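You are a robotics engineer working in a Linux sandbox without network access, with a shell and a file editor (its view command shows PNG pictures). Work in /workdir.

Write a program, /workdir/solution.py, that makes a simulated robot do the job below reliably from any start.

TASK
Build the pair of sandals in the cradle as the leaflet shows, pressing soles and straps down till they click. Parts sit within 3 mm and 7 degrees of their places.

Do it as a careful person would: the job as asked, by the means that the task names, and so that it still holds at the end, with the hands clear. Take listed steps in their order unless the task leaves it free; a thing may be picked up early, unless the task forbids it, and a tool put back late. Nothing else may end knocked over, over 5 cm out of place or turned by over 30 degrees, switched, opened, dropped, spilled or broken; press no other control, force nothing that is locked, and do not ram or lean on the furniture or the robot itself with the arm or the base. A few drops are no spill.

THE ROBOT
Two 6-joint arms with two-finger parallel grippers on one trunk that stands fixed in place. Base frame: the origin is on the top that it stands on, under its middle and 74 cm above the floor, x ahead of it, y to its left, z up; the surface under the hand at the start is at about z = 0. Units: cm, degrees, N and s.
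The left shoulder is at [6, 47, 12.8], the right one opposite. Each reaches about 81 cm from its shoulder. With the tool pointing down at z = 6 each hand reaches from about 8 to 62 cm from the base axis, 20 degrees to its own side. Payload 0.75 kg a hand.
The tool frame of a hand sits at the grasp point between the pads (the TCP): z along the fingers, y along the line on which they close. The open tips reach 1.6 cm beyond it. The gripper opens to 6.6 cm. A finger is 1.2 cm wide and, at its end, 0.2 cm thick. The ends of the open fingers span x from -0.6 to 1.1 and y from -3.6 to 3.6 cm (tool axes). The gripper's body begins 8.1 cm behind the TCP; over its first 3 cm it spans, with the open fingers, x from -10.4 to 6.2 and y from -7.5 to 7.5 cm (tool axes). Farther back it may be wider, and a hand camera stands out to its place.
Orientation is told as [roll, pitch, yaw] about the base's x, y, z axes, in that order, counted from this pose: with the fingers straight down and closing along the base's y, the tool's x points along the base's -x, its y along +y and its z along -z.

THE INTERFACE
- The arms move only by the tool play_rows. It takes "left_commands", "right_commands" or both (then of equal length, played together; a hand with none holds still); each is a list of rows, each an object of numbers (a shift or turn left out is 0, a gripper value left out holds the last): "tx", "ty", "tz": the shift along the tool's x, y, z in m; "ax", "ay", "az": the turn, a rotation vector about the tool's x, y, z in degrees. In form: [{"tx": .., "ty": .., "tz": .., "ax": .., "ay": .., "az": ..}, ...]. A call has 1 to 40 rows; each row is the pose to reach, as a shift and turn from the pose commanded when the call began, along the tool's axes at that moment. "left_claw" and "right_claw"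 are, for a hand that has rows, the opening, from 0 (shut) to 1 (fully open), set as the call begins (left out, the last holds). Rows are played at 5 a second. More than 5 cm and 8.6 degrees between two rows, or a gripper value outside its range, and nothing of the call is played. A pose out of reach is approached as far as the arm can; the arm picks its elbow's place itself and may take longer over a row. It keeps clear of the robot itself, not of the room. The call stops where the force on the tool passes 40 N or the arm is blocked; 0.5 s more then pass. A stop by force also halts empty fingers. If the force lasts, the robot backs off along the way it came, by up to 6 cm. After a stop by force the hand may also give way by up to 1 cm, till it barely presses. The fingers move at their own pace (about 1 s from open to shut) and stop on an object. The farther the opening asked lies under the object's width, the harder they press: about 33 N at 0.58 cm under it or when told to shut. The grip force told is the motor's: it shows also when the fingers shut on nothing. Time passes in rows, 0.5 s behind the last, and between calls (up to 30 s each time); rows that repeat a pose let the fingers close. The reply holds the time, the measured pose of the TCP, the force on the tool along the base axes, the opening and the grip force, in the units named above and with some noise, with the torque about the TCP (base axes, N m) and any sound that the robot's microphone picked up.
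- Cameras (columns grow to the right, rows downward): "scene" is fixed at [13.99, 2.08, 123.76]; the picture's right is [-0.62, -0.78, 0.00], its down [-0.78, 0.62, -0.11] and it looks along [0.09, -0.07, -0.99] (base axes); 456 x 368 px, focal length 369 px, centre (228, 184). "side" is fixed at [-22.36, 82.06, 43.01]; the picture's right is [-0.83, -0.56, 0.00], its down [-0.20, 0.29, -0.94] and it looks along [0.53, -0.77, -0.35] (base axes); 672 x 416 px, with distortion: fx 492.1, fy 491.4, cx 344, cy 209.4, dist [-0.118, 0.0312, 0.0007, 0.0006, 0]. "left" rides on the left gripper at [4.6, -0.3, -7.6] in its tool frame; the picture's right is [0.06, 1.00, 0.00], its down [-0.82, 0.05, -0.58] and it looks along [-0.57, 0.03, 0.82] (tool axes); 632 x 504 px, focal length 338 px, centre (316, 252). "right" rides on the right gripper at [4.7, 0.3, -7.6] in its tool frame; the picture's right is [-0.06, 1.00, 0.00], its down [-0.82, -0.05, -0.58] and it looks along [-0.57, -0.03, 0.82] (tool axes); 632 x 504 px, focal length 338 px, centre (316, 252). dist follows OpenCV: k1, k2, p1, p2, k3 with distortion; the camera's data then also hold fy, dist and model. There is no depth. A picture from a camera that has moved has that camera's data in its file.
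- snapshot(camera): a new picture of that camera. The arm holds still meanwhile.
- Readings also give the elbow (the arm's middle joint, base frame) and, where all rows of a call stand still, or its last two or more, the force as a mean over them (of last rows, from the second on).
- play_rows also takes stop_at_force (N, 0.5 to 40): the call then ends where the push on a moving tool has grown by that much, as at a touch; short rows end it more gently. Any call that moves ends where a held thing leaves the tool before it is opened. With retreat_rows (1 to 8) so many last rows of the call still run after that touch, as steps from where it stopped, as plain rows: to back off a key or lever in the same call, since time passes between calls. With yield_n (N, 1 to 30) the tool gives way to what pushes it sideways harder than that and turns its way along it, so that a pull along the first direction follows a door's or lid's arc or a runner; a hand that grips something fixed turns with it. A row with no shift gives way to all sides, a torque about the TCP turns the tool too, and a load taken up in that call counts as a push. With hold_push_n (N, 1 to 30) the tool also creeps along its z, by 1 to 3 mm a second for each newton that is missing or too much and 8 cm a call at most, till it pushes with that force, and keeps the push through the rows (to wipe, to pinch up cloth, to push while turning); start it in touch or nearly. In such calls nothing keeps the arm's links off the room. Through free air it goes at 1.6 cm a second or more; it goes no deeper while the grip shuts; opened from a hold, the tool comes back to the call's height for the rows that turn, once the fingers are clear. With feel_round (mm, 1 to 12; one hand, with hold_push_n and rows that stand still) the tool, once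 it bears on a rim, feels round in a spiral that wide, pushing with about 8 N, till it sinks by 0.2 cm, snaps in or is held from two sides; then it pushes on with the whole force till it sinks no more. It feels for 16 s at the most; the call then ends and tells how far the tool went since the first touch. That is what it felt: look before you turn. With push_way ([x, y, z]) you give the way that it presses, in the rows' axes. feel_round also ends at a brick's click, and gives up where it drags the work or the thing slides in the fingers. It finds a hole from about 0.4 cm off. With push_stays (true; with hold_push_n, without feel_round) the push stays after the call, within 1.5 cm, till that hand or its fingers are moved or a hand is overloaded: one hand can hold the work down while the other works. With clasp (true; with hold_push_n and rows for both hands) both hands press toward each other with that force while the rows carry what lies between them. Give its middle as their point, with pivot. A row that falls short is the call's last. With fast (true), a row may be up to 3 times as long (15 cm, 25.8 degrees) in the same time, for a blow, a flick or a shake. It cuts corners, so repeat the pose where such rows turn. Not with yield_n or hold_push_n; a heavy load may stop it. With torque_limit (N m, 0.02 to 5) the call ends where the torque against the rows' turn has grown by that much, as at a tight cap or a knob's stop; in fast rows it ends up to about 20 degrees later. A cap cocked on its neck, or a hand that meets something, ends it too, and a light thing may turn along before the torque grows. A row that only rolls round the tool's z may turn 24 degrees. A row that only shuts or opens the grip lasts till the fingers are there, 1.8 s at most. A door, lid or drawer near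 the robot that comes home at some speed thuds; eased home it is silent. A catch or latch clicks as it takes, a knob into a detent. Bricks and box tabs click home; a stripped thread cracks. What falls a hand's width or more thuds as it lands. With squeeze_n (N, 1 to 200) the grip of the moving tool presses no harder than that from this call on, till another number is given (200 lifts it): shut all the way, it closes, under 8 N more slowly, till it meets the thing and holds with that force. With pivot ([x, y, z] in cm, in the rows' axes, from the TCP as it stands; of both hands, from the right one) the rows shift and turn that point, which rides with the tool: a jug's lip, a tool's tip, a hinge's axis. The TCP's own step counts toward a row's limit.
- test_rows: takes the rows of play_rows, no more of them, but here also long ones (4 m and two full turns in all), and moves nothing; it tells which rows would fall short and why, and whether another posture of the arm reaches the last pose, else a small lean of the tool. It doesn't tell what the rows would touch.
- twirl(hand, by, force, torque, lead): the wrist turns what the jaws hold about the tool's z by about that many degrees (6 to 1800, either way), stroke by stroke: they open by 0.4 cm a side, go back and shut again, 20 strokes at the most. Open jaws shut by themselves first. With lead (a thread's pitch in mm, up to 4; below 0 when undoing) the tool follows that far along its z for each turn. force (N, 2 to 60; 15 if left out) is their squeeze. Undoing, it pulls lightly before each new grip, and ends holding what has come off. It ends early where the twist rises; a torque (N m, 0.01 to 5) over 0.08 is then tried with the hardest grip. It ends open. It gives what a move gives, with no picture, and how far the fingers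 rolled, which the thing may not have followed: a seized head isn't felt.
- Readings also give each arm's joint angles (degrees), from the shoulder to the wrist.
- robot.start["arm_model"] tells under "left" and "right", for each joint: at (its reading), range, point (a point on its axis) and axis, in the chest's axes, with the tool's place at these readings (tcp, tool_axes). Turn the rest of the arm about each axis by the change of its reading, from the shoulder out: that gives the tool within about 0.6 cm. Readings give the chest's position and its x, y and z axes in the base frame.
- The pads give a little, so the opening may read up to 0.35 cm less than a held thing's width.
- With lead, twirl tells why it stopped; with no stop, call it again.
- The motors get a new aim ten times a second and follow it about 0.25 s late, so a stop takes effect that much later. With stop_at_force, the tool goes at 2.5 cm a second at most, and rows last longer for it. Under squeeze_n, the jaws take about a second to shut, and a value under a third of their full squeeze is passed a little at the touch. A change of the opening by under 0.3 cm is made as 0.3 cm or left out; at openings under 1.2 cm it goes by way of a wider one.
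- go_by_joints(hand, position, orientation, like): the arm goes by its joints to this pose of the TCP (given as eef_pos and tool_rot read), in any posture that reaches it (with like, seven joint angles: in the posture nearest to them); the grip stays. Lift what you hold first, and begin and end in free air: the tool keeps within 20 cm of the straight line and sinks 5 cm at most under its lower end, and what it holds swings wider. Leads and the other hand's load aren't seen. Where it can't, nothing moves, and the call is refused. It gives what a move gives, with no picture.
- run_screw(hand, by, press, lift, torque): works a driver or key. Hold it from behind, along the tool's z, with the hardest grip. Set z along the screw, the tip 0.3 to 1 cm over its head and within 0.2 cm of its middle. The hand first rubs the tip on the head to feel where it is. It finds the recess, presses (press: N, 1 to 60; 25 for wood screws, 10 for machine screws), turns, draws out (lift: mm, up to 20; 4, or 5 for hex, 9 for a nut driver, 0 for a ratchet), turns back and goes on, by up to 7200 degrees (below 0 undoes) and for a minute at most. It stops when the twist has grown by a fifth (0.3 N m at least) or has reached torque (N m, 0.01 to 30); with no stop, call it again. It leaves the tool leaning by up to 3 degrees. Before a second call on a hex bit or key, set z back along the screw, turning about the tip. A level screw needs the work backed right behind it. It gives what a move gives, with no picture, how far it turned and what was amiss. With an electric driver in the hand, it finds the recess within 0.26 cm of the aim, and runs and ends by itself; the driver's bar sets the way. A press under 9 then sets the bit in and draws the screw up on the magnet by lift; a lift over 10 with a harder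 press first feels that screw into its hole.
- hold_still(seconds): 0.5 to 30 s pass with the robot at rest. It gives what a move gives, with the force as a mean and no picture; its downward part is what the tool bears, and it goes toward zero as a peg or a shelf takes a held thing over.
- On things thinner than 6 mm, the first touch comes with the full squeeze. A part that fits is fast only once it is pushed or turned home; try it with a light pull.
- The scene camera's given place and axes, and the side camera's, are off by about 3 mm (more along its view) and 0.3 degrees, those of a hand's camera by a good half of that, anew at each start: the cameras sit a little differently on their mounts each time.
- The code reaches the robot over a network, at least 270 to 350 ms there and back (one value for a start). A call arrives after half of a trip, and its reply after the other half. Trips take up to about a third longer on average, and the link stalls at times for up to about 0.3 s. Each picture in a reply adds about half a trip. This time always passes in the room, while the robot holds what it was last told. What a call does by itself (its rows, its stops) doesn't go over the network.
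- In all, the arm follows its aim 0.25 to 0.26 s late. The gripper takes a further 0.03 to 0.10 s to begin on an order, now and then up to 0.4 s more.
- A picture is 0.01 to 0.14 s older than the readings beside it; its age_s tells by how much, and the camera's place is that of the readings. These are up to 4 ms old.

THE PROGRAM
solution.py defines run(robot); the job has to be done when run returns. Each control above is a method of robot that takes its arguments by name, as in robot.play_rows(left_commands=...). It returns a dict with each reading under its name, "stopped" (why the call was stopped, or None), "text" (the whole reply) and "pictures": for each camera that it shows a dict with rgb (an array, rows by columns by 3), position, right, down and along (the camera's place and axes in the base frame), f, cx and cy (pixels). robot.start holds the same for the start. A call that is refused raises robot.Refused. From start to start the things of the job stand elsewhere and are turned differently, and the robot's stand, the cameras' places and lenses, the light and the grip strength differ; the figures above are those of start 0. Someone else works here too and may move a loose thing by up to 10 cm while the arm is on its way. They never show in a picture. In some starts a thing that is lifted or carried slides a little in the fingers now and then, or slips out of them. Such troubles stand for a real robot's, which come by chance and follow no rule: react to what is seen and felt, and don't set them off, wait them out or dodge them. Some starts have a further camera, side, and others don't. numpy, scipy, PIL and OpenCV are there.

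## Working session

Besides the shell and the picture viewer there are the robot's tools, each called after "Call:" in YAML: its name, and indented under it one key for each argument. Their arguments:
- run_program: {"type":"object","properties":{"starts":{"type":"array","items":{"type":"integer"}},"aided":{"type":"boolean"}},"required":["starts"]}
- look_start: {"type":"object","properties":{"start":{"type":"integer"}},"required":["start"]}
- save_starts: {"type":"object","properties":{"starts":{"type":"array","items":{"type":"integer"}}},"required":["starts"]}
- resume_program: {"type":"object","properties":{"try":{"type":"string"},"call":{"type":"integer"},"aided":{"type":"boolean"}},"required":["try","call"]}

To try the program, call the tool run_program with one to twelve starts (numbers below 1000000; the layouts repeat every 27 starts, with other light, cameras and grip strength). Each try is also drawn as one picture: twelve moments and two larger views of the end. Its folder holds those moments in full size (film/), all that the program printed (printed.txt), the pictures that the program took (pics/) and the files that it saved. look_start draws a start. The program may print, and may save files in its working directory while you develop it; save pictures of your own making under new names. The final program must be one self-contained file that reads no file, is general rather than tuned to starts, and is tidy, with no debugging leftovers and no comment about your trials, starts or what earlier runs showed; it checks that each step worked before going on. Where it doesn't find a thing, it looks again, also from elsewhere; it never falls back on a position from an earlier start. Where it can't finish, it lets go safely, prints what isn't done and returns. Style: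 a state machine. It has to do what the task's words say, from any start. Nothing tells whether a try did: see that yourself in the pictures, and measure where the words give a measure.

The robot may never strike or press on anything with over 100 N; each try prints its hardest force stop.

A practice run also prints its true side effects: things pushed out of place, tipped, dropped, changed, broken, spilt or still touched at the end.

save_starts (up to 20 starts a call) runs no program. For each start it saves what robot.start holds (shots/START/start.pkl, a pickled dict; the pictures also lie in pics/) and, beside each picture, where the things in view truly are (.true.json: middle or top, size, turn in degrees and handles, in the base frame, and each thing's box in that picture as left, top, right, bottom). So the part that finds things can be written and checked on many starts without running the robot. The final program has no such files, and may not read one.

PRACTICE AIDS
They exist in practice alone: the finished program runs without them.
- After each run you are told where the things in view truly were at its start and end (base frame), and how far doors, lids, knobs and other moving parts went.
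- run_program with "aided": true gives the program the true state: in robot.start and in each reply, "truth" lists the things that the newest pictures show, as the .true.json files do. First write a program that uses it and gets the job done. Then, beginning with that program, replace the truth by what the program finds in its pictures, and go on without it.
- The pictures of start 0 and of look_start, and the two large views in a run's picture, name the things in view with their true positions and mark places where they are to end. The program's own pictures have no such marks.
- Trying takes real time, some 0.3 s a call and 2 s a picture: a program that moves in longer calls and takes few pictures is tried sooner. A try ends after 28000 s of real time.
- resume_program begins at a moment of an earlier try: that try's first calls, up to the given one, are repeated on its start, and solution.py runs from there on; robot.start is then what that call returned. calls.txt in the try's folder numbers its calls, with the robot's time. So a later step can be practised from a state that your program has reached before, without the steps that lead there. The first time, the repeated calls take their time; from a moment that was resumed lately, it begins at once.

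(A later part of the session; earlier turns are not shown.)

```bash
cd /workdir && cat src/a_geometry.py src/b_shapes.py
```

```text
"""Builds the pair of sandals in the cradle, in the order of the leaflet.

Lengths are in cm and angles in degrees. A pose is a 4 x 4 matrix.
"""
import itertools
from dataclasses import dataclass, replace
from functools import cache, cached_property

import cv2
import numpy as np
from numpy.linalg import inv, norm
from scipy.interpolate import CubicSpline
from scipy.optimize import least_squares
from scipy.spatial import ConvexHull
from scipy.spatial.transform import Rotation


class Trouble(Exception):
    """A step didn't work out."""


# ------------------------------------------------------------------ geometry

X, Y, Z = 0, 1, 2


def spin(axis, degrees):
    angle = np.radians(degrees)
    i, j = (axis + 1) % 3, (axis + 2) % 3
    pose = np.zeros(np.shape(angle) + (4, 4))
    pose[..., 3, 3] = pose[..., axis, axis] = 1
    pose[..., i, i] = pose[..., j, j] = np.cos(angle)
    pose[..., j, i], pose[..., i, j] = np.sin(angle), -np.sin(angle)
    return pose


def shift(x=0.0, y=0.0, z=0.0):
    pose = np.tile(np.eye(4), np.broadcast(x, y, z).shape + (1, 1))
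    pose[..., X, 3], pose[..., Y, 3], pose[..., Z, 3] = x, y, z
    return pose


def to_pose(step):
    """The pose for six numbers: a shift and a rotation vector."""
    pose = shift(*step[:3])
    pose[:3, :3] = cv2.Rodrigues(np.radians(step[3:]))[0]
    return pose


def to_step(pose):
    return np.r_[pose[:3, 3], Rotation.from_matrix(pose[:3, :3]).as_rotvec(degrees=True)]


def put(pose, points):
    moved = np.asarray(points, float) @ np.swapaxes(pose[..., :3, :3], -1, -2)
    return moved + (pose[..., None, :3, 3] if np.ndim(points) > 1 else pose[..., :3, 3])


def raised(pose, height):
    return shift(z=height) @ pose


def flat(x, y, yaw):
    return shift(x, y) @ spin(Z, yaw)


def nudged(pose, step, pivot):
    """The pose shifted and turned by a step in the outer axes, about a point given in its own."""
    centre = shift(*put(pose, pivot))
    return centre @ to_pose(step) @ inv(centre) @ pose


def apart(first, second):
    """The distance and the angle between two poses."""
    step = to_step(inv(first) @ second)
    return norm(step[:3]), norm(step[3:])


def unit(vectors):
    return vectors / np.maximum(norm(vectors, axis=-1, keepdims=True), 1e-12)


def grid(*axes):
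    return np.stack(np.meshgrid(*axes, indexing="ij"), -1).reshape(-1, len(axes))


DOWN = spin(Y, 180)
from a_geometry import *
# -------------------------------------------------------------------- shapes

WHITE, CORK, BROWN, BLUE, YELLOW, ORANGE, RED, BENCH, GREY, UNSEEN = range(10)
STRAP_PAINTS = (YELLOW, ORANGE, RED)


def circle(x, y, radius, count=24):
    angle = np.arange(count) * 2 * np.pi / count
    return np.c_[x + radius * np.cos(angle), y + radius * np.sin(angle)]


def box(x, y, half_x, half_y):
    return np.array([[-1, -1], [1, -1], [1, 1], [-1, 1]]) * [half_x, half_y] + [x, y]


def level(ring, z):
    return np.c_[ring, np.broadcast_to(z, len(ring))]


def spline(points, count, closed=False):
    """Points along a smooth curve, and the normals to their right."""
    points = np.r_[points, points[:1]] if closed else points
    curve = CubicSpline(np.arange(len(points)), points, bc_type="periodic" if closed else "not-a-knot")
    along = np.linspace(0, len(points) - 1, count, endpoint=not closed)
    return curve(along), unit(curve(along, 1))[:, ::-1] * [1, -1]


class Shape:
    """A body made of prisms, with points along its edges and the two faces that meet at each."""

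    def __init__(self, paint):
        self.paint, self.prisms, self.solids = paint, [], []
        self.edges, self.cloud = np.zeros((0, 4, 3)), np.zeros((0, 3))

    @cached_property
    def corners(self):
        return np.concatenate([ring.reshape(-1, 3) for prism in self.prisms for ring in prism])

    @cached_property
    def middle(self):
        return (self.corners.min(0) + self.corners.max(0)) / 2

    def add_edges(self, starts, ends, faces, others, frame):
        counts = np.round(norm(ends - starts, axis=1) / 0.3 + 0.25).astype(int)
        which = np.repeat(np.arange(len(starts)), counts)
        part = np.concatenate([(np.arange(count) + 0.5) / max(count, 1) for count in counts])[:, None]
        edges = np.stack([starts[which] + (ends - starts)[which] * part, unit(ends - starts)[which],
                          faces[which], others[which]], 1) @ frame[:3, :3].T
        self.edges = np.r_[self.edges, edges]

    def add_walls(self, rings, frame=np.eye(4), hole=False, foot=True):
        """Adds the edges of a wall that runs through rings, from the lowest up."""
        rings = np.array(rings)
        if (cv2.contourArea(rings[0, :, :2].astype("f4"), True) > 0) == hole:
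            rings = rings[:, ::-1]
        ahead = np.roll(rings, -1, 1)
        walls = unit(np.cross((ahead - rings)[:-1] + (ahead - rings)[1:], np.diff(rings, axis=0)))
        top = np.tile([0, 0, 1.0], (rings.shape[1], 1))
        faces = [-top, *walls, top]
        for k in range(0 if foot else 1, len(rings)):
            self.add_edges(rings[k], ahead[k], faces[k + 1], faces[k], frame)
        for k in range(len(walls) if foot and not hole else 0):
            self.add_edges(rings[k], rings[k + 1], walls[k], np.roll(walls[k], 1, 0), frame)

    def add_mark(self, ring, z):
        top = np.tile([0, 0, 1.0], (len(ring), 1))
        self.add_edges(level(ring, z), level(np.roll(ring, -1, 0), z), top, top, np.eye(4))

    def add_solid(self, ring, low, high, frame=np.eye(4), holes=()):
        self.prisms.append([put(frame, np.array([level(r, low), level(r, high)])) for r in (ring, *holes)])
        first, last = np.r_[ring.min(0) - 0.05, np.min(low)], np.r_[ring.max(0) + 0.05, np.max(high)]
        mask = np.zeros(np.ceil((last - first) * 40).astype(int)[1::-1] + 1, np.uint8)
        cv2.fillPoly(mask, [np.round((r - first[:2]) * 640).astype(np.int32) for r in (ring, *holes)], 1, shift=4)
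        inside = np.argwhere(mask[::8, ::8])[:, ::-1] / 5 + first[:2]
        heights = np.linspace(first[Z], last[Z], 2 if len(inside) > 600 else int((last - first)[Z] / 0.22) + 2)
        self.cloud = np.r_[self.cloud, put(frame, np.concatenate([level(np.r_[inside, ring], z) for z in heights]))]
        self.solids.append((inv(frame), first, last, cv2.erode(mask, np.ones((3, 3), np.uint8)) > 0))

    def add_prism(self, ring, low, high, frame=np.eye(4), holes=(), foot=True):
        for outline in (ring, *holes):
            self.add_walls([level(outline, low), level(outline, high)], frame, outline is not ring, foot)
        self.add_solid(ring, low, high, frame, holes)

    def hides(self, eye, points):
        """Which of the points the body hides from the eye, all in its own axes."""
        hidden = np.zeros(len(points), bool)
        for frame, first, last, mask in self.solids:
            start = put(frame, eye)
            rays = put(frame, points) - start + 1e-9
            walls = (np.array([first, last])[:, None] - start) / rays
            enter, leave = np.maximum(walls.min(0).max(1), 0), np.minimum(walls.max(0).min(1), 1)
            k = np.flatnonzero((leave > enter) & ~hidden)
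            if len(k):
                count = int(np.clip(((leave - enter)[k] * norm(rays[k, :2], axis=1)).max() / 0.12, 3, 48))
                spots = start[:2] + np.linspace(enter[k], leave[k], count)[..., None] * rays[k, :2]
                cells = np.rint((spots - first[:2]) * 40).astype(int).clip(0, np.array(mask.shape[::-1]) - 1)
                hidden[k] = mask[cells[..., Y], cells[..., X]].any(0)
        return hidden

    def draw(self, canvas, project, pose):
        """Fills the body's silhouette."""
        for prism in self.prisms:
            rings = [np.round(np.clip(project(put(pose, ends)), -4000, 4000) * 16).astype(np.int32) for ends in prism]
            for end in (0, 1):
                cv2.fillPoly(canvas, [ring[end] for ring in rings], 1, shift=4)
            low, high = rings[0]
            for wall in np.stack([low, high, np.roll(high, 1, 0), np.roll(low, 1, 0)], 1):
                cv2.fillConvexPoly(canvas, wall, 1, shift=4)
        return canvas


# The left sole, toes toward +x; the right one is its mirror image.
SOLE = np.array([
    [-8.576, -0.048], [-8.019, -1.504], [-6.85, -2.236], [-5.42, -2.43], [-3.925, -2.36], [-2.022, -2.294],
    [-0.712, -2.347], [0.845, -2.672], [2.741, -3.212], [4.037, -3.364], [5.351, -3.331], [6.95, -2.8],
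    [8.177, -1.674], [8.576, -0.132], [8.049, 1.37], [6.958, 2.434], [5.706, 3.072], [4.133, 3.363],
    [2.423, 3.329], [1.031, 3.116], [-0.622, 2.831], [-2.043, 2.698], [-3.832, 2.628], [-5.084, 2.604],
    [-6.732, 2.382], [-8.097, 1.511]])
# The pairs of slots: middle x and y, half the distance between the two, length.
SLOTS = {"heel strap": (-3.946, 0.14, 2.02, 1.508), "ankle strap": (-0.68, 0.215, 2.052, 1.707),
         "middle strap": (2.242, 0.181, 2.542, 1.707), "toe strap": (5.164, -0.113, 2.601, 1.707)}
# The middle line of an arched strap, as y and z from the top of a leg to the crown.
ARCHES = {"toe strap": [(2.601, 1.578), (2.534, 2.317), (2.17, 3.093), (1.277, 3.702), (0, 3.872)],
          "middle strap": [(2.542, 1.832), (2.484, 2.8), (2.103, 3.767), (1.229, 4.466), (0, 4.643)],
          "ankle strap": [(2.052, 1.906), (2.162, 3.283), (1.905, 4.526), (1.153, 5.387), (0, 5.625)]}
LOOP = [(-0.67, 2.024), (-1.807, 1.93), (-3.009, 1.636), (-4.0, 0.905), (-4.341, 0)]
PLATE, OUTSOLE, MIDSOLE, FOOTBED = 1.17, 0.88, 1.4, 0.7
POCKET, PEGS = (-6.27, 0.05), ((-1.99, 0.05), (6.88, 0.05))
ACROSS = spin(Z, 90) @ spin(X, 90)


def make_outsole(side):
    shape = Shape(WHITE)
    shape.add_prism(spline(SOLE, 78, True)[0] * [1, side], 0, OUTSOLE)
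    for x, y in PEGS:
        shape.add_solid(circle(x, y * side, 0.33, 8), OUTSOLE, OUTSOLE + 0.65)
    return shape


def make_midsole(side):
    shape = Shape(CORK)
    shape.add_prism(spline(SOLE, 78, True)[0] * [1, side], 0, MIDSOLE)
    shape.add_solid(circle(PEGS[1][X], PEGS[1][Y] * side, 0.28, 8), MIDSOLE, MIDSOLE + 0.4)
    shape.add_mark(circle(*POCKET, 1.21) * [1, side], MIDSOLE)
    for (x, y, half, length), way in itertools.product(SLOTS.values(), (-1, 1)):
        shape.add_mark(box(x, y * side + way * half, length / 2, 0.185), MIDSOLE)
    return shape


def make_footbed(side):
    curve, normals = spline(SOLE, 104, True)
    curve = curve - 0.05 * normals
    rims = []
    for way, rim in ((-1, curve[:53]), (1, np.r_[curve[52:], curve[:1]][::-1])):
        points = rim
        for x, y, half, length in SLOTS.values():
            rear, front = x - length / 2 - 0.06, x + length / 2 + 0.06
            outer, inner = np.interp([rear, front], *rim.T), y + way * (half - 0.245)
            notch = [(rear, outer[0]), (rear, inner), (front, inner), (front, outer[1])]
            points = np.r_[points[points[:, X] < rear - 0.1], notch, points[points[:, X] > front + 0.1]]
        rims.append(points)
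    shape = Shape(BROWN)
    shape.add_prism(np.r_[rims[0], rims[1][-2:0:-1]] * [1, side], 0, FOOTBED, holes=[circle(*POCKET, 1.23) * [1, side]])
    return shape


def make_cushion():
    shape = Shape(BLUE)
    shape.add_walls([level(circle(0, 0, r), z) for r, z in ((1.05, 0), (1.167, 0.14), (1.167, 1.41), (1.04, 1.57))])
    shape.add_solid(circle(0, 0, 1.11), 0.05, 1.52)
    return shape


def arch(name, count):
    half = np.array(ARCHES[name])
    return spline(np.r_[half, half[-2::-1] * [-1, 1]], count)


def make_arch(name, paint):
    line, normals = arch(name, 25)
    half = line[0, 0]
    line = np.r_[[(half, 0), (half, 0.26)], line, [(-half, 0.26), (-half, 0)]]
    normals = np.r_[[(1, 0)] * 3, normals[1:-1], [(-1, 0)] * 3] * np.r_[0.06, [0.14] * 27, 0.06][:, None]
    width = np.tile(np.r_[0.62, [0.775] * 27, 0.62], 2)
    shape = Shape(paint)
    shape.add_prism(np.r_[line + normals, (line - normals)[::-1]], -width, width, ACROSS)
    return shape


def loop(count):
    return spline(np.r_[LOOP, np.array(LOOP)[-2::-1] * [1, -1]], count)


def make_heel_strap():
    shape = Shape(RED)
    width = np.array([0.49, 0.67, 0.67, 0.67, 0.67, 0.49])
    for y in (-2.024, 2.024):
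        post = np.c_[y + np.array([0.055, 0.133, 0.133, -0.133, -0.133, -0.055]), [0, 0.29, 5.15, 5.15, 0.29, 0]]
        shape.add_prism(post, -width, width, ACROSS)
    line, normals = loop(21)
    shape.add_prism(np.r_[line + 0.128 * normals, (line - 0.128 * normals)[::-1]], 3.9, 5.09)
    return shape


def resting(shape, *turns):
    """Poses of a shape that lies on a level top, turned these ways, with its middle over the origin."""
    poses = [turn @ shift(*-shape.middle) for turn in turns]
    return [raised(pose, -put(pose, shape.corners)[:, Z].min()) for pose in poses]


def seat(side):
    return shift(-0.016, 5.549 * side, PLATE)


def make_cradle():
    shape = Shape(GREY)
    shape.add_prism(box(0, 0, 10.406, 10.957), 0, PLATE)
    for x, y in box(0, 0, 9.518, 9.989):
        shape.add_mark(circle(x, y, 0.465, 10), PLATE + 0.03)
    curve, normals = spline(SOLE, 500, True)
    for side, (first, last) in itertools.product((1, -1), ((-50, 54), (200, 291))):
        k = np.linspace(first, last, 20).round().astype(int)
        wall = np.r_[curve[k] + 0.575 * normals[k], (curve[k] + 0.109 * normals[k])[::-1]] * [1, side]
        shape.add_prism(wall + seat(side)[:2, 3], PLATE, PLATE + 0.5, foot=False)
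    return shape


def make_rack(side):
    shape = Shape(CORK)
    shape.add_prism(box(0, 0, 1.675, 16.4), 0, 1.38)
    shape.add_prism(box(-4.26, 4.1 * side, 0.43, 0.58), 0, 4.12)
    shape.add_prism(box(-2.75, 4.1 * side, 1.08, 0.58), 0, 0.54)
    for y in (-14.36, -10.244, -6.65, -1.545, 2.081, 6.112, 9.679, 14.89):
        shape.add_mark(box(0, y * side, 0.82, 0.187), 1.38)
    return shape


def make_leaflet():
    shape = Shape(WHITE)
    shape.add_prism(EASEL, -21, 21, spin(X, 90))
    return shape


EASEL = np.array([[-9.65, 0], [5.65, 26.5], [9.65, 0]])
# The bench that the cradle is screwed to, in the cradle's axes. Walls stand behind it and to its right.
BENCH_FROM, BENCH_TO = np.array([-40, -60.7]), np.array([42, 60])
CRADLE, LEAFLET = make_cradle(), make_leaflet()
RACKS = {side: make_rack(side) for side in (1, -1)}

# The hand as convex pieces, in tool axes. A finger's y counts from its pad.
FINGERTIP = np.array([[0.78, 0.03, 1.85], [-0.22, 0, 1.77], [-2.146, 0.537, -3.5], [1.526, 2.069, -2.2]])
FINGER = [np.r_[FINGERTIP, [[-2.5, 0.62, -4.5], [-2.5, 2.6, -4.5], [2.3, 0.5, -2.9], [1.75, 2.5, -3.0]]],
          np.r_[[(x, y, z) for x, z in circle(1.85, -3.75, 1.05, 10) for y in (0.5, 2.65)],
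                grid([-2.4, 2.1], [0.6, 2.7], [-4.4, -5.6])]]
BODY = [grid([-2.4, 2.4], [-6, 6], [-7.8, -5.6]), grid([-2.4, 3.2], [-7.5, 7.5], [-10.6, -7.8]),
        grid([3, 6.3], [-1.6, 1.6], [-10, -6.8]), grid([-2.8, 2.8], [-3, 3], [-22.5, -10.6]),
        np.array([(x, y, z) for x, z in ((-9.2, -8.2), (-10.5, -11.5), (-6.6, -13.3), (-2, -12.5), (-5, -10))
                  for y in (-2.4, 2.4)])]
PAD = np.array([0.28, 0, 1.3])


def skin(pieces, spacing):
    """Points spread over the surfaces of convex pieces."""
    points = [*pieces]
    for piece in pieces:
        for a, b, c in piece[ConvexHull(piece).simplices]:
            parts = np.linspace(0, 1, int(max(norm(b - a), norm(c - a), norm(c - b)) / spacing) + 2)
            parts = grid(parts, parts)
            points.append(a + parts[parts.sum(1) < 1.001] @ [b - a, c - a])
    points = np.concatenate(points)
    return points[np.unique(np.floor(points / spacing), axis=0, return_index=True)[1]]


FINGER_SKIN, BODY_SKIN = np.r_[FINGERTIP, skin(FINGER[:1], 0.55), skin(FINGER[1:], 1.3)], skin(BODY, 2.2)


def fingers(points, opening):
    """The same points on the one finger and then on the other."""
    points = points + np.multiply.outer(opening, [[0, 0.5, 0]])
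    return np.concatenate([points, points * [1, -1, 1]], -2)
```

```bash
cd /workdir && cat src/c_vision.py src/d_arm.py
```

```text
from b_shapes import *
# -------------------------------------------------------------------- vision

# Each paint, from light to shade, as log(red / green) and log(blue / green) counted from the bench's.
TINTS = {BENCH: [(0, 0), (0.25, -0.02)], GREY: [(0.16, -0.18), (0.2, -0.26)], BLUE: [(-0.28, 0.07), (-0.6, 0.18)],
         BROWN: [(0.39, -0.37), (0.43, -0.41)], CORK: [(0.39, -0.55), (0.43, -0.64), (0.5, -0.85), (0.56, -1.1), (0.62, -1.35)],
         YELLOW: [(0.25, -0.58), (0.31, -0.8), (0.35, -1.1), (0.38, -1.5)],
         ORANGE: [(0.58, -0.48), (0.62, -0.68), (0.7, -0.9), (0.77, -1.15), (0.85, -1.5)],
         RED: [(0.6, -0.08), (0.68, -0.3), (0.9, -0.35), (1.1, -0.2), (1.3, -0.45)]}
TINT_STEPS = np.arange(-2, 2, 0.02)
PAINT_TABLE = np.array(list(TINTS), np.uint8)[np.argmin(
    [norm(grid(TINT_STEPS, TINT_STEPS)[:, None] - shades, axis=2).min(1) for shades in TINTS.values()], 0)].reshape(200, 200)


def tints(image):
    logs = np.log(image + 6)
    return np.dstack([logs[..., 0] - logs[..., 1], logs[..., 2] - logs[..., 1], logs.mean(2)])


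def bench_tint(views):
    """The tint and the brightness of the bench, which is the bluest large thing in these views."""
    samples = np.concatenate([tints(view.image)[~view.blocked][::23] for view in views])
    blueness = samples[:, 1] - samples[:, 0]
    return np.median(samples[blueness > np.percentile(blueness, 93) - 0.15], 0)


class View:
    """A picture with the pose of its camera."""

    def __init__(self, picture):
        self.focal, self.centre = picture["f"], np.array([picture["cx"], picture["cy"]]) - 0.5
        self.camera = shift(*picture["position"])
        self.camera[:3, :3] = Rotation.from_matrix(np.c_[picture["right"], picture["down"], picture["along"]]).as_matrix()
        self.image = cv2.GaussianBlur(np.asarray(picture["rgb"], "f4"), (0, 0), 0.6)
        self.blocked = np.zeros(self.image.shape[:2], bool)

    def find_paints(self, bench):
        relative = tints(self.image) - bench
        cells = np.rint((relative[..., :2] - TINT_STEPS[0]) / 0.02).astype(int).clip(0, len(TINT_STEPS) - 1)
        self.paints = PAINT_TABLE[cells[..., 0], cells[..., 1]]
        self.paints[(self.paints == GREY) & (relative[..., 2] > 0.25)] = WHITE
        self.paints[relative[..., 2] < -1.7] = GREY
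        # Glare takes the blue out of a cushion's top.
        for ring in cv2.findContours((self.paints == BLUE).astype(np.uint8), cv2.RETR_EXTERNAL, cv2.CHAIN_APPROX_SIMPLE)[0]:
            if cv2.contourArea(ring) > 20:
                cv2.fillConvexPoly(self.paints, cv2.convexHull(ring), BLUE)

    def pixels(self, points):
        """Where points in the camera's axes show."""
        return points[..., :2] / np.maximum(points[..., 2:], 0.3) * self.focal + self.centre

    def project(self, points):
        return self.pixels(put(inv(self.camera), points))

    def shows(self, pixels):
        size = np.array(self.blocked.shape[::-1])
        cells = np.rint(pixels).astype(int).clip(0, size - 1)
        return ((pixels > 4) & (pixels < size - 5)).all(-1) & ~self.blocked[cells[..., Y], cells[..., X]]

    def block(self, points):
        """Marks the picture as hidden behind the hull of these points, given in the camera's axes."""
        mask = np.zeros(self.blocked.shape, np.uint8)
        cv2.fillConvexPoly(mask, cv2.convexHull(np.clip(self.pixels(points), -4000, 4000).astype(np.int32)), 1)
        self.blocked |= cv2.dilate(mask, np.ones((7, 7), np.uint8)) > 0

    def silhouette(self, shape, pose, margin=0):
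        mask = np.zeros(self.blocked.shape, np.uint8)
        seen = put(inv(self.camera) @ pose, shape.corners)
        if seen[:, Z].max() > 2 and (np.abs(self.pixels(seen) - self.centre) < 900).all(1).any():
            shape.draw(mask, self.project, pose)
        return cv2.dilate(mask, np.ones((2 * margin + 1,) * 2, np.uint8)) > 0

    def spot(self, pixels, height):
        """Where the pixels lie on a level plane."""
        rays = np.concatenate([(pixels - self.centre) / self.focal, np.ones_like(pixels[..., :1])], -1) @ self.camera[:3, :3].T
        return self.camera[:3, 3] + rays * (height - self.camera[Z, 3]) / np.minimum(rays[..., Z:], -1e-3)

    def from_above(self, image, xs, ys, height):
        """The image as it falls on a level plane, with rows along x and columns along y."""
        pixels = self.project(level(grid(xs, ys), height)).reshape(len(xs), len(ys), 2)
        return cv2.remap(image, pixels.astype("f4"), None, cv2.INTER_LINEAR)

    def search(self, scores, shape, poses, spot, reach, cell=0.25):
        """Of the poses, shifted to within reach of the spot, the one whose silhouette best covers the high scores."""
        eye, height = self.camera[:3, 3], spot[Z] + 0.8
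        poses = shift(*spot) @ poses

        def cast(points):
            return (eye + (points - eye) * (height - eye[Z]) / (points[..., Z:] - eye[Z]))[..., :2] - spot[:2]

        half, slack = int(np.abs(cast(put(poses, shape.corners))).max() / cell) + 4, int(reach / cell)
        steps = np.arange(-half - slack, half + slack + 1) * cell
        plane = self.from_above(scores, spot[X] + steps, spot[Y] + steps, height)
        found = []
        for pose in poses:
            inside = shape.draw(np.zeros((2 * half + 1,) * 2, np.uint8), lambda p: cast(p)[..., ::-1] / cell + half, pose)
            rim = cv2.dilate(inside, np.ones((7, 7), np.uint8)) - inside
            stencil = inside - rim * min(inside.sum() / rim.sum(), 1.0)
            _, best, _, (column, row) = cv2.minMaxLoc(cv2.matchTemplate(plane, stencil.astype("f4"), cv2.TM_CCORR))
            found.append((best / norm(stencil), best / np.abs(stencil).sum(),
                          shift((row - slack) * cell, (column - slack) * cell) @ pose))
        return sorted(found, key=lambda item: -item[0])

    def outline(self, shape, pose, others):
        """The edge points of a shape that show, with their pixels, normals and weights. Poses are in the camera's axes."""
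        points, along, face, other = np.swapaxes(shape.edges, 0, 1)
        sight = unit(inv(pose)[:3, 3] - points)
        front, behind = (sight * face).sum(1), (sight * other).sum(1)
        rim, mark = front * behind < 0, (face == other).all(1) & (face[:, Z] == 1)
        crease = (front > 0) & (behind > 0) & (((face * other).sum(1) < 0.6) | mark)
        seen = put(pose, points)
        k = np.flatnonzero((rim | crease) & (seen[:, Z] > 2) & self.shows(self.pixels(seen)))
        k = k[::len(k) // 500 + 1]
        outside = put(pose, points[k] + 0.04 * unit(face[k] + other[k]) + 0.05 * sight[k])
        free = np.abs((sight[k] * along[k]).sum(1)) < 0.95
        for body, place in others:
            free &= ~body.hides(inv(place)[:3, 3], put(inv(place), outside))
        k = k[free]
        pixels = self.pixels(seen[k])
        normals = unit(self.pixels(put(pose, points[k] + 0.05 * along[k])) - pixels)[:, ::-1] * [1, -1]
        return points[k], pixels, normals, np.where(rim[k] | mark[k], 1, 0.4)

    def nearest_edges(self, pixels, normals, reach):
        """How far along each normal the picture has an edge; NaN where it has none."""
        if not len(pixels):
            return np.zeros(0)
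        steps = np.arange(-reach - 1, reach + 1.01, 0.5)
        lines = pixels[:, None] + steps[:, None] * normals[:, None]
        colours = sum(cv2.remap(self.image, (lines + side * normals[:, None, ::-1] * [1, -1]).astype("f4"), None,
                                cv2.INTER_LINEAR, borderMode=cv2.BORDER_REPLICATE) for side in (-1, 0, 1)) / 3
        change = colours[:, 2:] - colours[:, :-2]
        strength = np.sqrt(change.mean(2) ** 2 + 4 * change.var(2))
        before, here, after = strength[:, :-2], strength[:, 1:-1], strength[:, 2:]
        share = here / (strength.max(1, keepdims=True) + 1e-6)
        peaks = (here > before) & (here >= after) & (here > 4) & (share > 0.25)
        places = steps[2:-2] + 0.25 * (before - after) / np.minimum(before - 2 * here + after, -1e-6)
        best = np.where(peaks, (np.abs(places) + 0.5) / (share + 1e-6), np.inf).argmin(1)
        return np.where(peaks, places, np.nan)[np.arange(len(best)), best]

    def swivel(self, scene, reach=56):
        """The turn of the camera that best lays the edges of the scene's shapes on the picture."""
        _, pixels, normals, _ = map(np.concatenate, zip(*(self.outline(shape, pose, scene) for shape, pose in scene)))
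        soft = cv2.GaussianBlur(self.image, (0, 0), 1.8).mean(2)
        slopes = np.dstack([cv2.Sobel(soft, -1, 1, 0), cv2.Sobel(soft, -1, 0, 1)]) * ~self.blocked[..., None] / 8
        every = len(pixels) // 350 + 1
        rays = level((pixels[::every] - self.centre) / self.focal, 1)

        def best_of(turns):
            turned = rays @ Rotation.from_rotvec(turns, degrees=True).as_matrix()
            cells = np.rint(self.pixels(turned)).astype(int).clip(0, np.array(soft.shape[::-1]) - 1)
            across = np.abs((slopes[cells[..., Y], cells[..., X]] * normals[::every]).sum(-1))
            scores = np.minimum(across, 8).sum(1)
            return scores.max(), turns[scores.argmax()]

        pans = np.degrees(np.arange(-reach, reach + 1, 3) / self.focal)
        turn = max((best_of(grid(pans, pans, [roll])) for roll in np.arange(-9, 9.1, 1.5)), key=lambda found: found[0])[1]
        return to_pose(np.r_[0, 0, 0, best_of(turn + grid(*[np.linspace(-0.6, 0.6, 7)] * 3))[1]])


def settle(misses, guess, slack, scale, rounds=3):
    """Robust least squares: guess is improved so that misses(guess) gets small, each number within its slack of 0."""
    for _ in range(rounds):
        errors, weights = misses(guess)
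        slopes = np.array([misses(guess + nudge)[0] - errors for nudge in np.diag(slack * 0.02)]) / 0.02
        weighted = slopes * weights / (1 + (errors / scale) ** 2) ** 2
        guess = guess - slack * np.linalg.solve(weighted @ slopes.T + np.eye(len(slack)), weighted @ errors + guess / slack)
    return guess


def align(views, scenes, slack, reaches, guess=None, fitted=None):
    """Fits numbers to the edges in the views.

    scenes(numbers) gives for each view a list of shapes with their poses in the camera's axes. The first `fitted`
    of them are fitted; the rest only hide. Returns the numbers and, per view, how many edge points show and fit.
    """
    slack = np.asarray(slack, float)
    guess = np.zeros(len(slack)) if guess is None else guess
    for reach in reaches:
        matches = []
        for i, (view, scene) in enumerate(zip(views, scenes(guess))):
            for j, (shape, pose) in enumerate(scene[:fitted]):
                points, pixels, normals, weights = view.outline(shape, pose, scene)
                offsets = view.nearest_edges(pixels, normals, reach)
                targets = (pixels * normals).sum(1) + np.nan_to_num(offsets)
                matches.append((i, j, points, normals, targets, weights * np.isfinite(offsets)))
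        owners, weights = np.concatenate([[m[0]] * len(m[2]) for m in matches]), np.concatenate([m[5] for m in matches])

        def misses(numbers):
            placed = scenes(numbers)
            return np.concatenate([(views[i].pixels(put(placed[i][j][1], points)) * normals).sum(1) - targets
                                   for i, j, points, normals, targets, _ in matches]), weights * 0.5

        guess = settle(misses, guess, slack, 0.4 * reach + 0.2)
    good = (np.abs(misses(guess)[0]) < 1.2) & (weights > 0)
    return guess, np.array([((owners == i).sum(), good[owners == i].sum()) for i in range(len(views))])


def fit_lens(view, told, opening):
    """Where the hand's camera sits in the tool's axes, from the edges of the open fingers."""
    lines = ((0, 1, np.linspace(0.2, 0.8, 8)), (1, 2, np.linspace(0.04, 0.85, 25)), (0, 3, np.linspace(0.04, 0.6, 18)))
    points, ahead = (fingers(np.concatenate([FINGERTIP[a] + np.outer(parts + more, FINGERTIP[b] - FINGERTIP[a])
                                             for a, b, parts in lines]), opening) for more in (0, 0.02))

    def seen(numbers, what):
        return view.pixels(put(inv(told @ to_pose(numbers)), what))

    guess = np.zeros(6)
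    for reach in (18, 12, 8, 4, 2):
        pixels = seen(guess, points)
        normals = unit(seen(guess, ahead) - pixels)[:, ::-1] * [1, -1]
        offsets = view.nearest_edges(pixels, normals, reach)
        found = np.isfinite(offsets) & view.shows(pixels)

        def misses(numbers):
            return ((seen(numbers, points) - pixels) * normals).sum(1) - np.nan_to_num(offsets), found

        guess = settle(misses, guess, np.array([0.2, 0.2, 0.3, 0.12, 0.12, 0.12]), 0.6 * reach)
    return told @ to_pose(guess), (found & (np.abs(misses(guess)[0]) < 1.2)).mean()
from a_geometry import *
# ---------------------------------------------------------------------- arms

LOWEST = np.array([-165, -95, 12, -150, 14, -168])
HIGHEST = np.array([165, 66, 168, 150, 121, 168])
SAG = np.array([0, 0.095, 0.115, 0.25, 0, 0])
PLAY = np.array([0.25, 0.15, 0, 0.19, 0.13, 0.3])
PLAY_PER_LOAD = np.array([0, 0.045, 0.076, 0, 0, 0])


class Link:
    """The robot, with its last readings and what it has heard."""

    def __init__(self, robot):
        self.robot, self.readings, self.clicks = robot, robot.start, 0

    def call(self, control, **arguments):
        try:
            reply = getattr(self.robot, control)(**arguments)
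        except self.robot.Refused as refusal:
            raise Trouble(f"{control} was refused: {refusal}") from None
        if control != "snapshot":
            self.readings = reply
        self.clicks += any(word in str(reply.get("heard")) for word in ("snap", "click"))
        return reply


class Stopped(Trouble):
    """The robot ended a move early."""


class Arm:
    """One arm. A posture is six joint angles as the motors read them."""

    def __init__(self, link, hand):
        self.link, self.hand = link, hand
        self.side = 1 if hand == "left" else -1
        self.shoulder = np.array([6, 47 * self.side, 12.8])
        self.errors = np.zeros(14)
        self.lens = None
        self.command = None

    def reading(self, name):
        return self.link.readings[f"{self.hand}_{name}"]

    def links(self, posture):
        """The frames of the six joints and of the tool, along the last axis but two."""
        q = np.moveaxis(posture, -1, 0)
        steps = (shift(*self.shoulder) @ spin(Z, q[0]), spin(Y, q[1]), shift(6, 0, 30) @ spin(Y, q[2] - 90),
                 shift(30) @ spin(X, q[3]), spin(Y, q[4]), spin(X, q[5]), shift(19.97) @ spin(Y, 90))
        return np.stack(list(itertools.accumulate(steps, np.matmul)), -3)

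    def nominal(self, posture):
        return self.links(posture)[..., 6, :, :]

    def load(self, posture):
        """Roughly the torque of the arm's weight on each joint."""
        frames = self.links(posture)
        at = frames[..., :6, :3, 3]
        axes = np.stack([frames[..., j, :3, k] for j, k in enumerate((Z, Y, Y, X, Y, X))], -2)
        weights = ((0.139, at[..., 2, :]), (0.072, at[..., 3, :]), (0.12, put(frames[..., 6, :, :], [-1, 0, -12])))
        return sum(mass * np.cross(axes, point[..., None, :] - at)[..., Z] * (np.arange(6) < carriers)
                   for (mass, point), carriers in zip(weights, (2, 3, 6)))

    def bend(self, posture, errors):
        return errors[:6] + np.r_[0, errors[6], errors[7] - 0.065, 0, 0, 0] * self.load(posture)

    def tool(self, posture, errors=None):
        """Where the tool truly is at this posture."""
        errors = self.errors if errors is None else errors
        return self.nominal(posture + self.bend(posture, errors)) @ to_pose(errors[8:])

    def invert(self, pose):
        """The joint angles for a nominal pose; NaN where it is out of reach."""
        wrist = pose[..., :3, 3] - 19.97 * pose[..., :3, Z] - self.shoulder
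        upper, reach = np.hypot(6, 30), norm(wrist, axis=-1)
        reach = np.where(reach < upper + 29.9, reach, np.nan)
        crook = np.degrees(np.arctan2(6, 30))
        base = np.degrees(np.arctan2(wrist[..., Y], wrist[..., X]))
        lift = np.degrees(np.arccos(wrist[..., Z] / reach) - np.arccos((36 + reach ** 2) / (2 * upper * reach))) - crook
        elbow = 180 + crook - np.degrees(np.arccos((1836 - reach ** 2) / (60 * upper)))
        rest = spin(Y, 90 - lift - elbow) @ spin(Z, -base) @ pose @ spin(Y, -90)
        wrist = np.degrees([np.arctan2(rest[..., 1, 0], -rest[..., 2, 0]), np.arccos(np.clip(rest[..., 0, 0], -1, 1)),
                            np.arctan2(rest[..., 0, 1], rest[..., 0, 2])])
        return np.stack([base, lift, elbow, *wrist], -1)

    def solve(self, pose):
        """The posture that truly puts the tool at this pose."""
        posture = self.invert(pose @ inv(to_pose(self.errors[8:])))
        return posture - self.bend(posture, self.errors)

    def told_pose(self):
        roll, pitch, yaw = self.reading("tool_rot")
        return shift(*self.reading("eef_pos")) @ spin(Z, yaw) @ spin(Y, pitch) @ spin(X, roll) @ DOWN

    @property
    def posture(self):
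        """The joint readings, sharpened by the finer reading of the tool's pose."""
        q = np.delete(self.reading("joint angles"), 2) * [-self.side, 1, 1, -self.side, 1, -self.side]
        poses = self.nominal(q + np.r_[np.zeros((1, 6)), 0.1 * np.eye(6)])
        weight = np.array([3, 3, 3, 1, 1, 1])
        back = inv(poses[0])
        slopes = np.array([to_step(back @ pose) * weight / 0.1 for pose in poses[1:]])
        return q + np.linalg.solve(slopes @ slopes.T + np.eye(6), slopes @ (to_step(back @ self.told_pose()) * weight))

    @property
    def pose(self):
        return self.tool(self.posture)

    def lead(self, posture, way):
        """What to command so that soft, sticking joints that move this way arrive at the posture."""
        load = self.load(posture)
        return posture + SAG * load + way * (PLAY + PLAY_PER_LOAD * np.abs(load))

    def anchor(self):
        """Makes the commanded pose known. The hand must be in free air."""
        self.command = self.lead(self.posture, 0)
        pose = self.nominal(self.command)
        angles = Rotation.from_matrix((pose @ DOWN)[:3, :3]).as_euler("xyz", degrees=True)
        self.link.call("go_by_joints", hand=self.hand, position=pose[:3, 3].tolist(), orientation=angles.tolist())

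    def play(self, commands, opening=None, **options):
        """Plays commanded postures as rows."""
        rows = [self.command]
        for command in commands:
            poses = self.nominal(np.linspace(rows[-1], command, 7))
            distance, angle = 6 * np.max([apart(*pair) for pair in zip(poses, poses[1:])], 0)
            count = int(max(distance / 4, angle / 6.5, np.abs(command - rows[-1]).max() / 7)) + 1
            rows += list(np.linspace(rows[-1], command, count + 1)[1:])
        if opening is not None:
            options[f"{self.hand}_claw"] = float(np.clip(opening / 6.6, 0, 1))
        for first in range(1, len(rows), 18):
            batch = np.array(rows[first:first + 18])
            steps = [to_step(pose) / [100, 100, 100, 1, 1, 1] for pose in inv(self.nominal(self.command)) @ self.nominal(batch)]
            options[f"{self.hand}_commands"] = [dict(zip(("tx", "ty", "tz", "ax", "ay", "az"), step.tolist())) for step in steps]
            stopped = self.link.call("play_rows", **options)["stopped"]
            self.command = self.posture if stopped else batch[-1]
            if stopped:
                raise Stopped(stopped)

    def follow(self, postures, opening=None):
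        if np.isnan(postures).any():
            raise Trouble("a pose is out of reach")
        last, commands = self.posture, []
        way = np.sign(self.command - self.lead(last, 0))
        for posture in postures:
            way = np.where(np.abs(posture - last) > 0.02, np.sign(posture - last), way)
            commands.append(self.lead(posture, way))
            last = posture
        self.play(commands, opening)

    def straight(self, start, goal, pace):
        step = to_step(inv(start) @ goal)
        count = int(max(norm(step[:3]) / pace, norm(step[3:]) / 6)) + 1
        return self.solve(np.array([start @ to_pose(step * (k + 1) / count) for k in range(count)]))

    def line(self, goal, pace=1.5, opening=None):
        self.follow(self.straight(self.pose, goal, pace), opening)

    def sink(self, depth, pace=0.3):
        """Lowers the command straight down, leaving each joint's lead as it is."""
        pose, count = self.pose, int(abs(depth) / pace) + 1
        postures = self.solve(raised(pose, -np.linspace(0, depth, count + 1)))
        if np.isnan(postures).any():
            raise Trouble("a pose is out of reach")
        self.play(self.command + postures[1:] - postures[0])

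    def close_in(self, goal, point, tolerance):
        """Brings a point of the tool to where it is at goal, from above and with no joint turning back on the way."""
        end = self.solve(goal)
        step = self.solve(raised(goal, 0.5)) - end
        backward = np.array([put(self.tool(end + nudge), point)[X] for nudge in np.eye(6)]) < put(goal, point)[X]
        way = np.where(np.abs(step) > 0.06, np.sign(step), np.where(backward, 1, -1))
        step = way * np.maximum(np.abs(step), 0.3)
        for _ in range(5):
            self.follow([end + k * step for k in (4, 3, 2)])
            for k in (1, 0):
                move = -way * np.maximum(-way * (end + k * step - self.posture), 0)
                self.play([self.command + move / 2, self.command + move])
            miss = put(self.pose, point) - put(goal, point)
            if norm(miss[:2] / tolerance) < 1:
                break
        return miss

    def grip(self, opening, force=200):
        self.play([self.command] * 7, opening, squeeze_n=force)
        return self.reading("opening")
```

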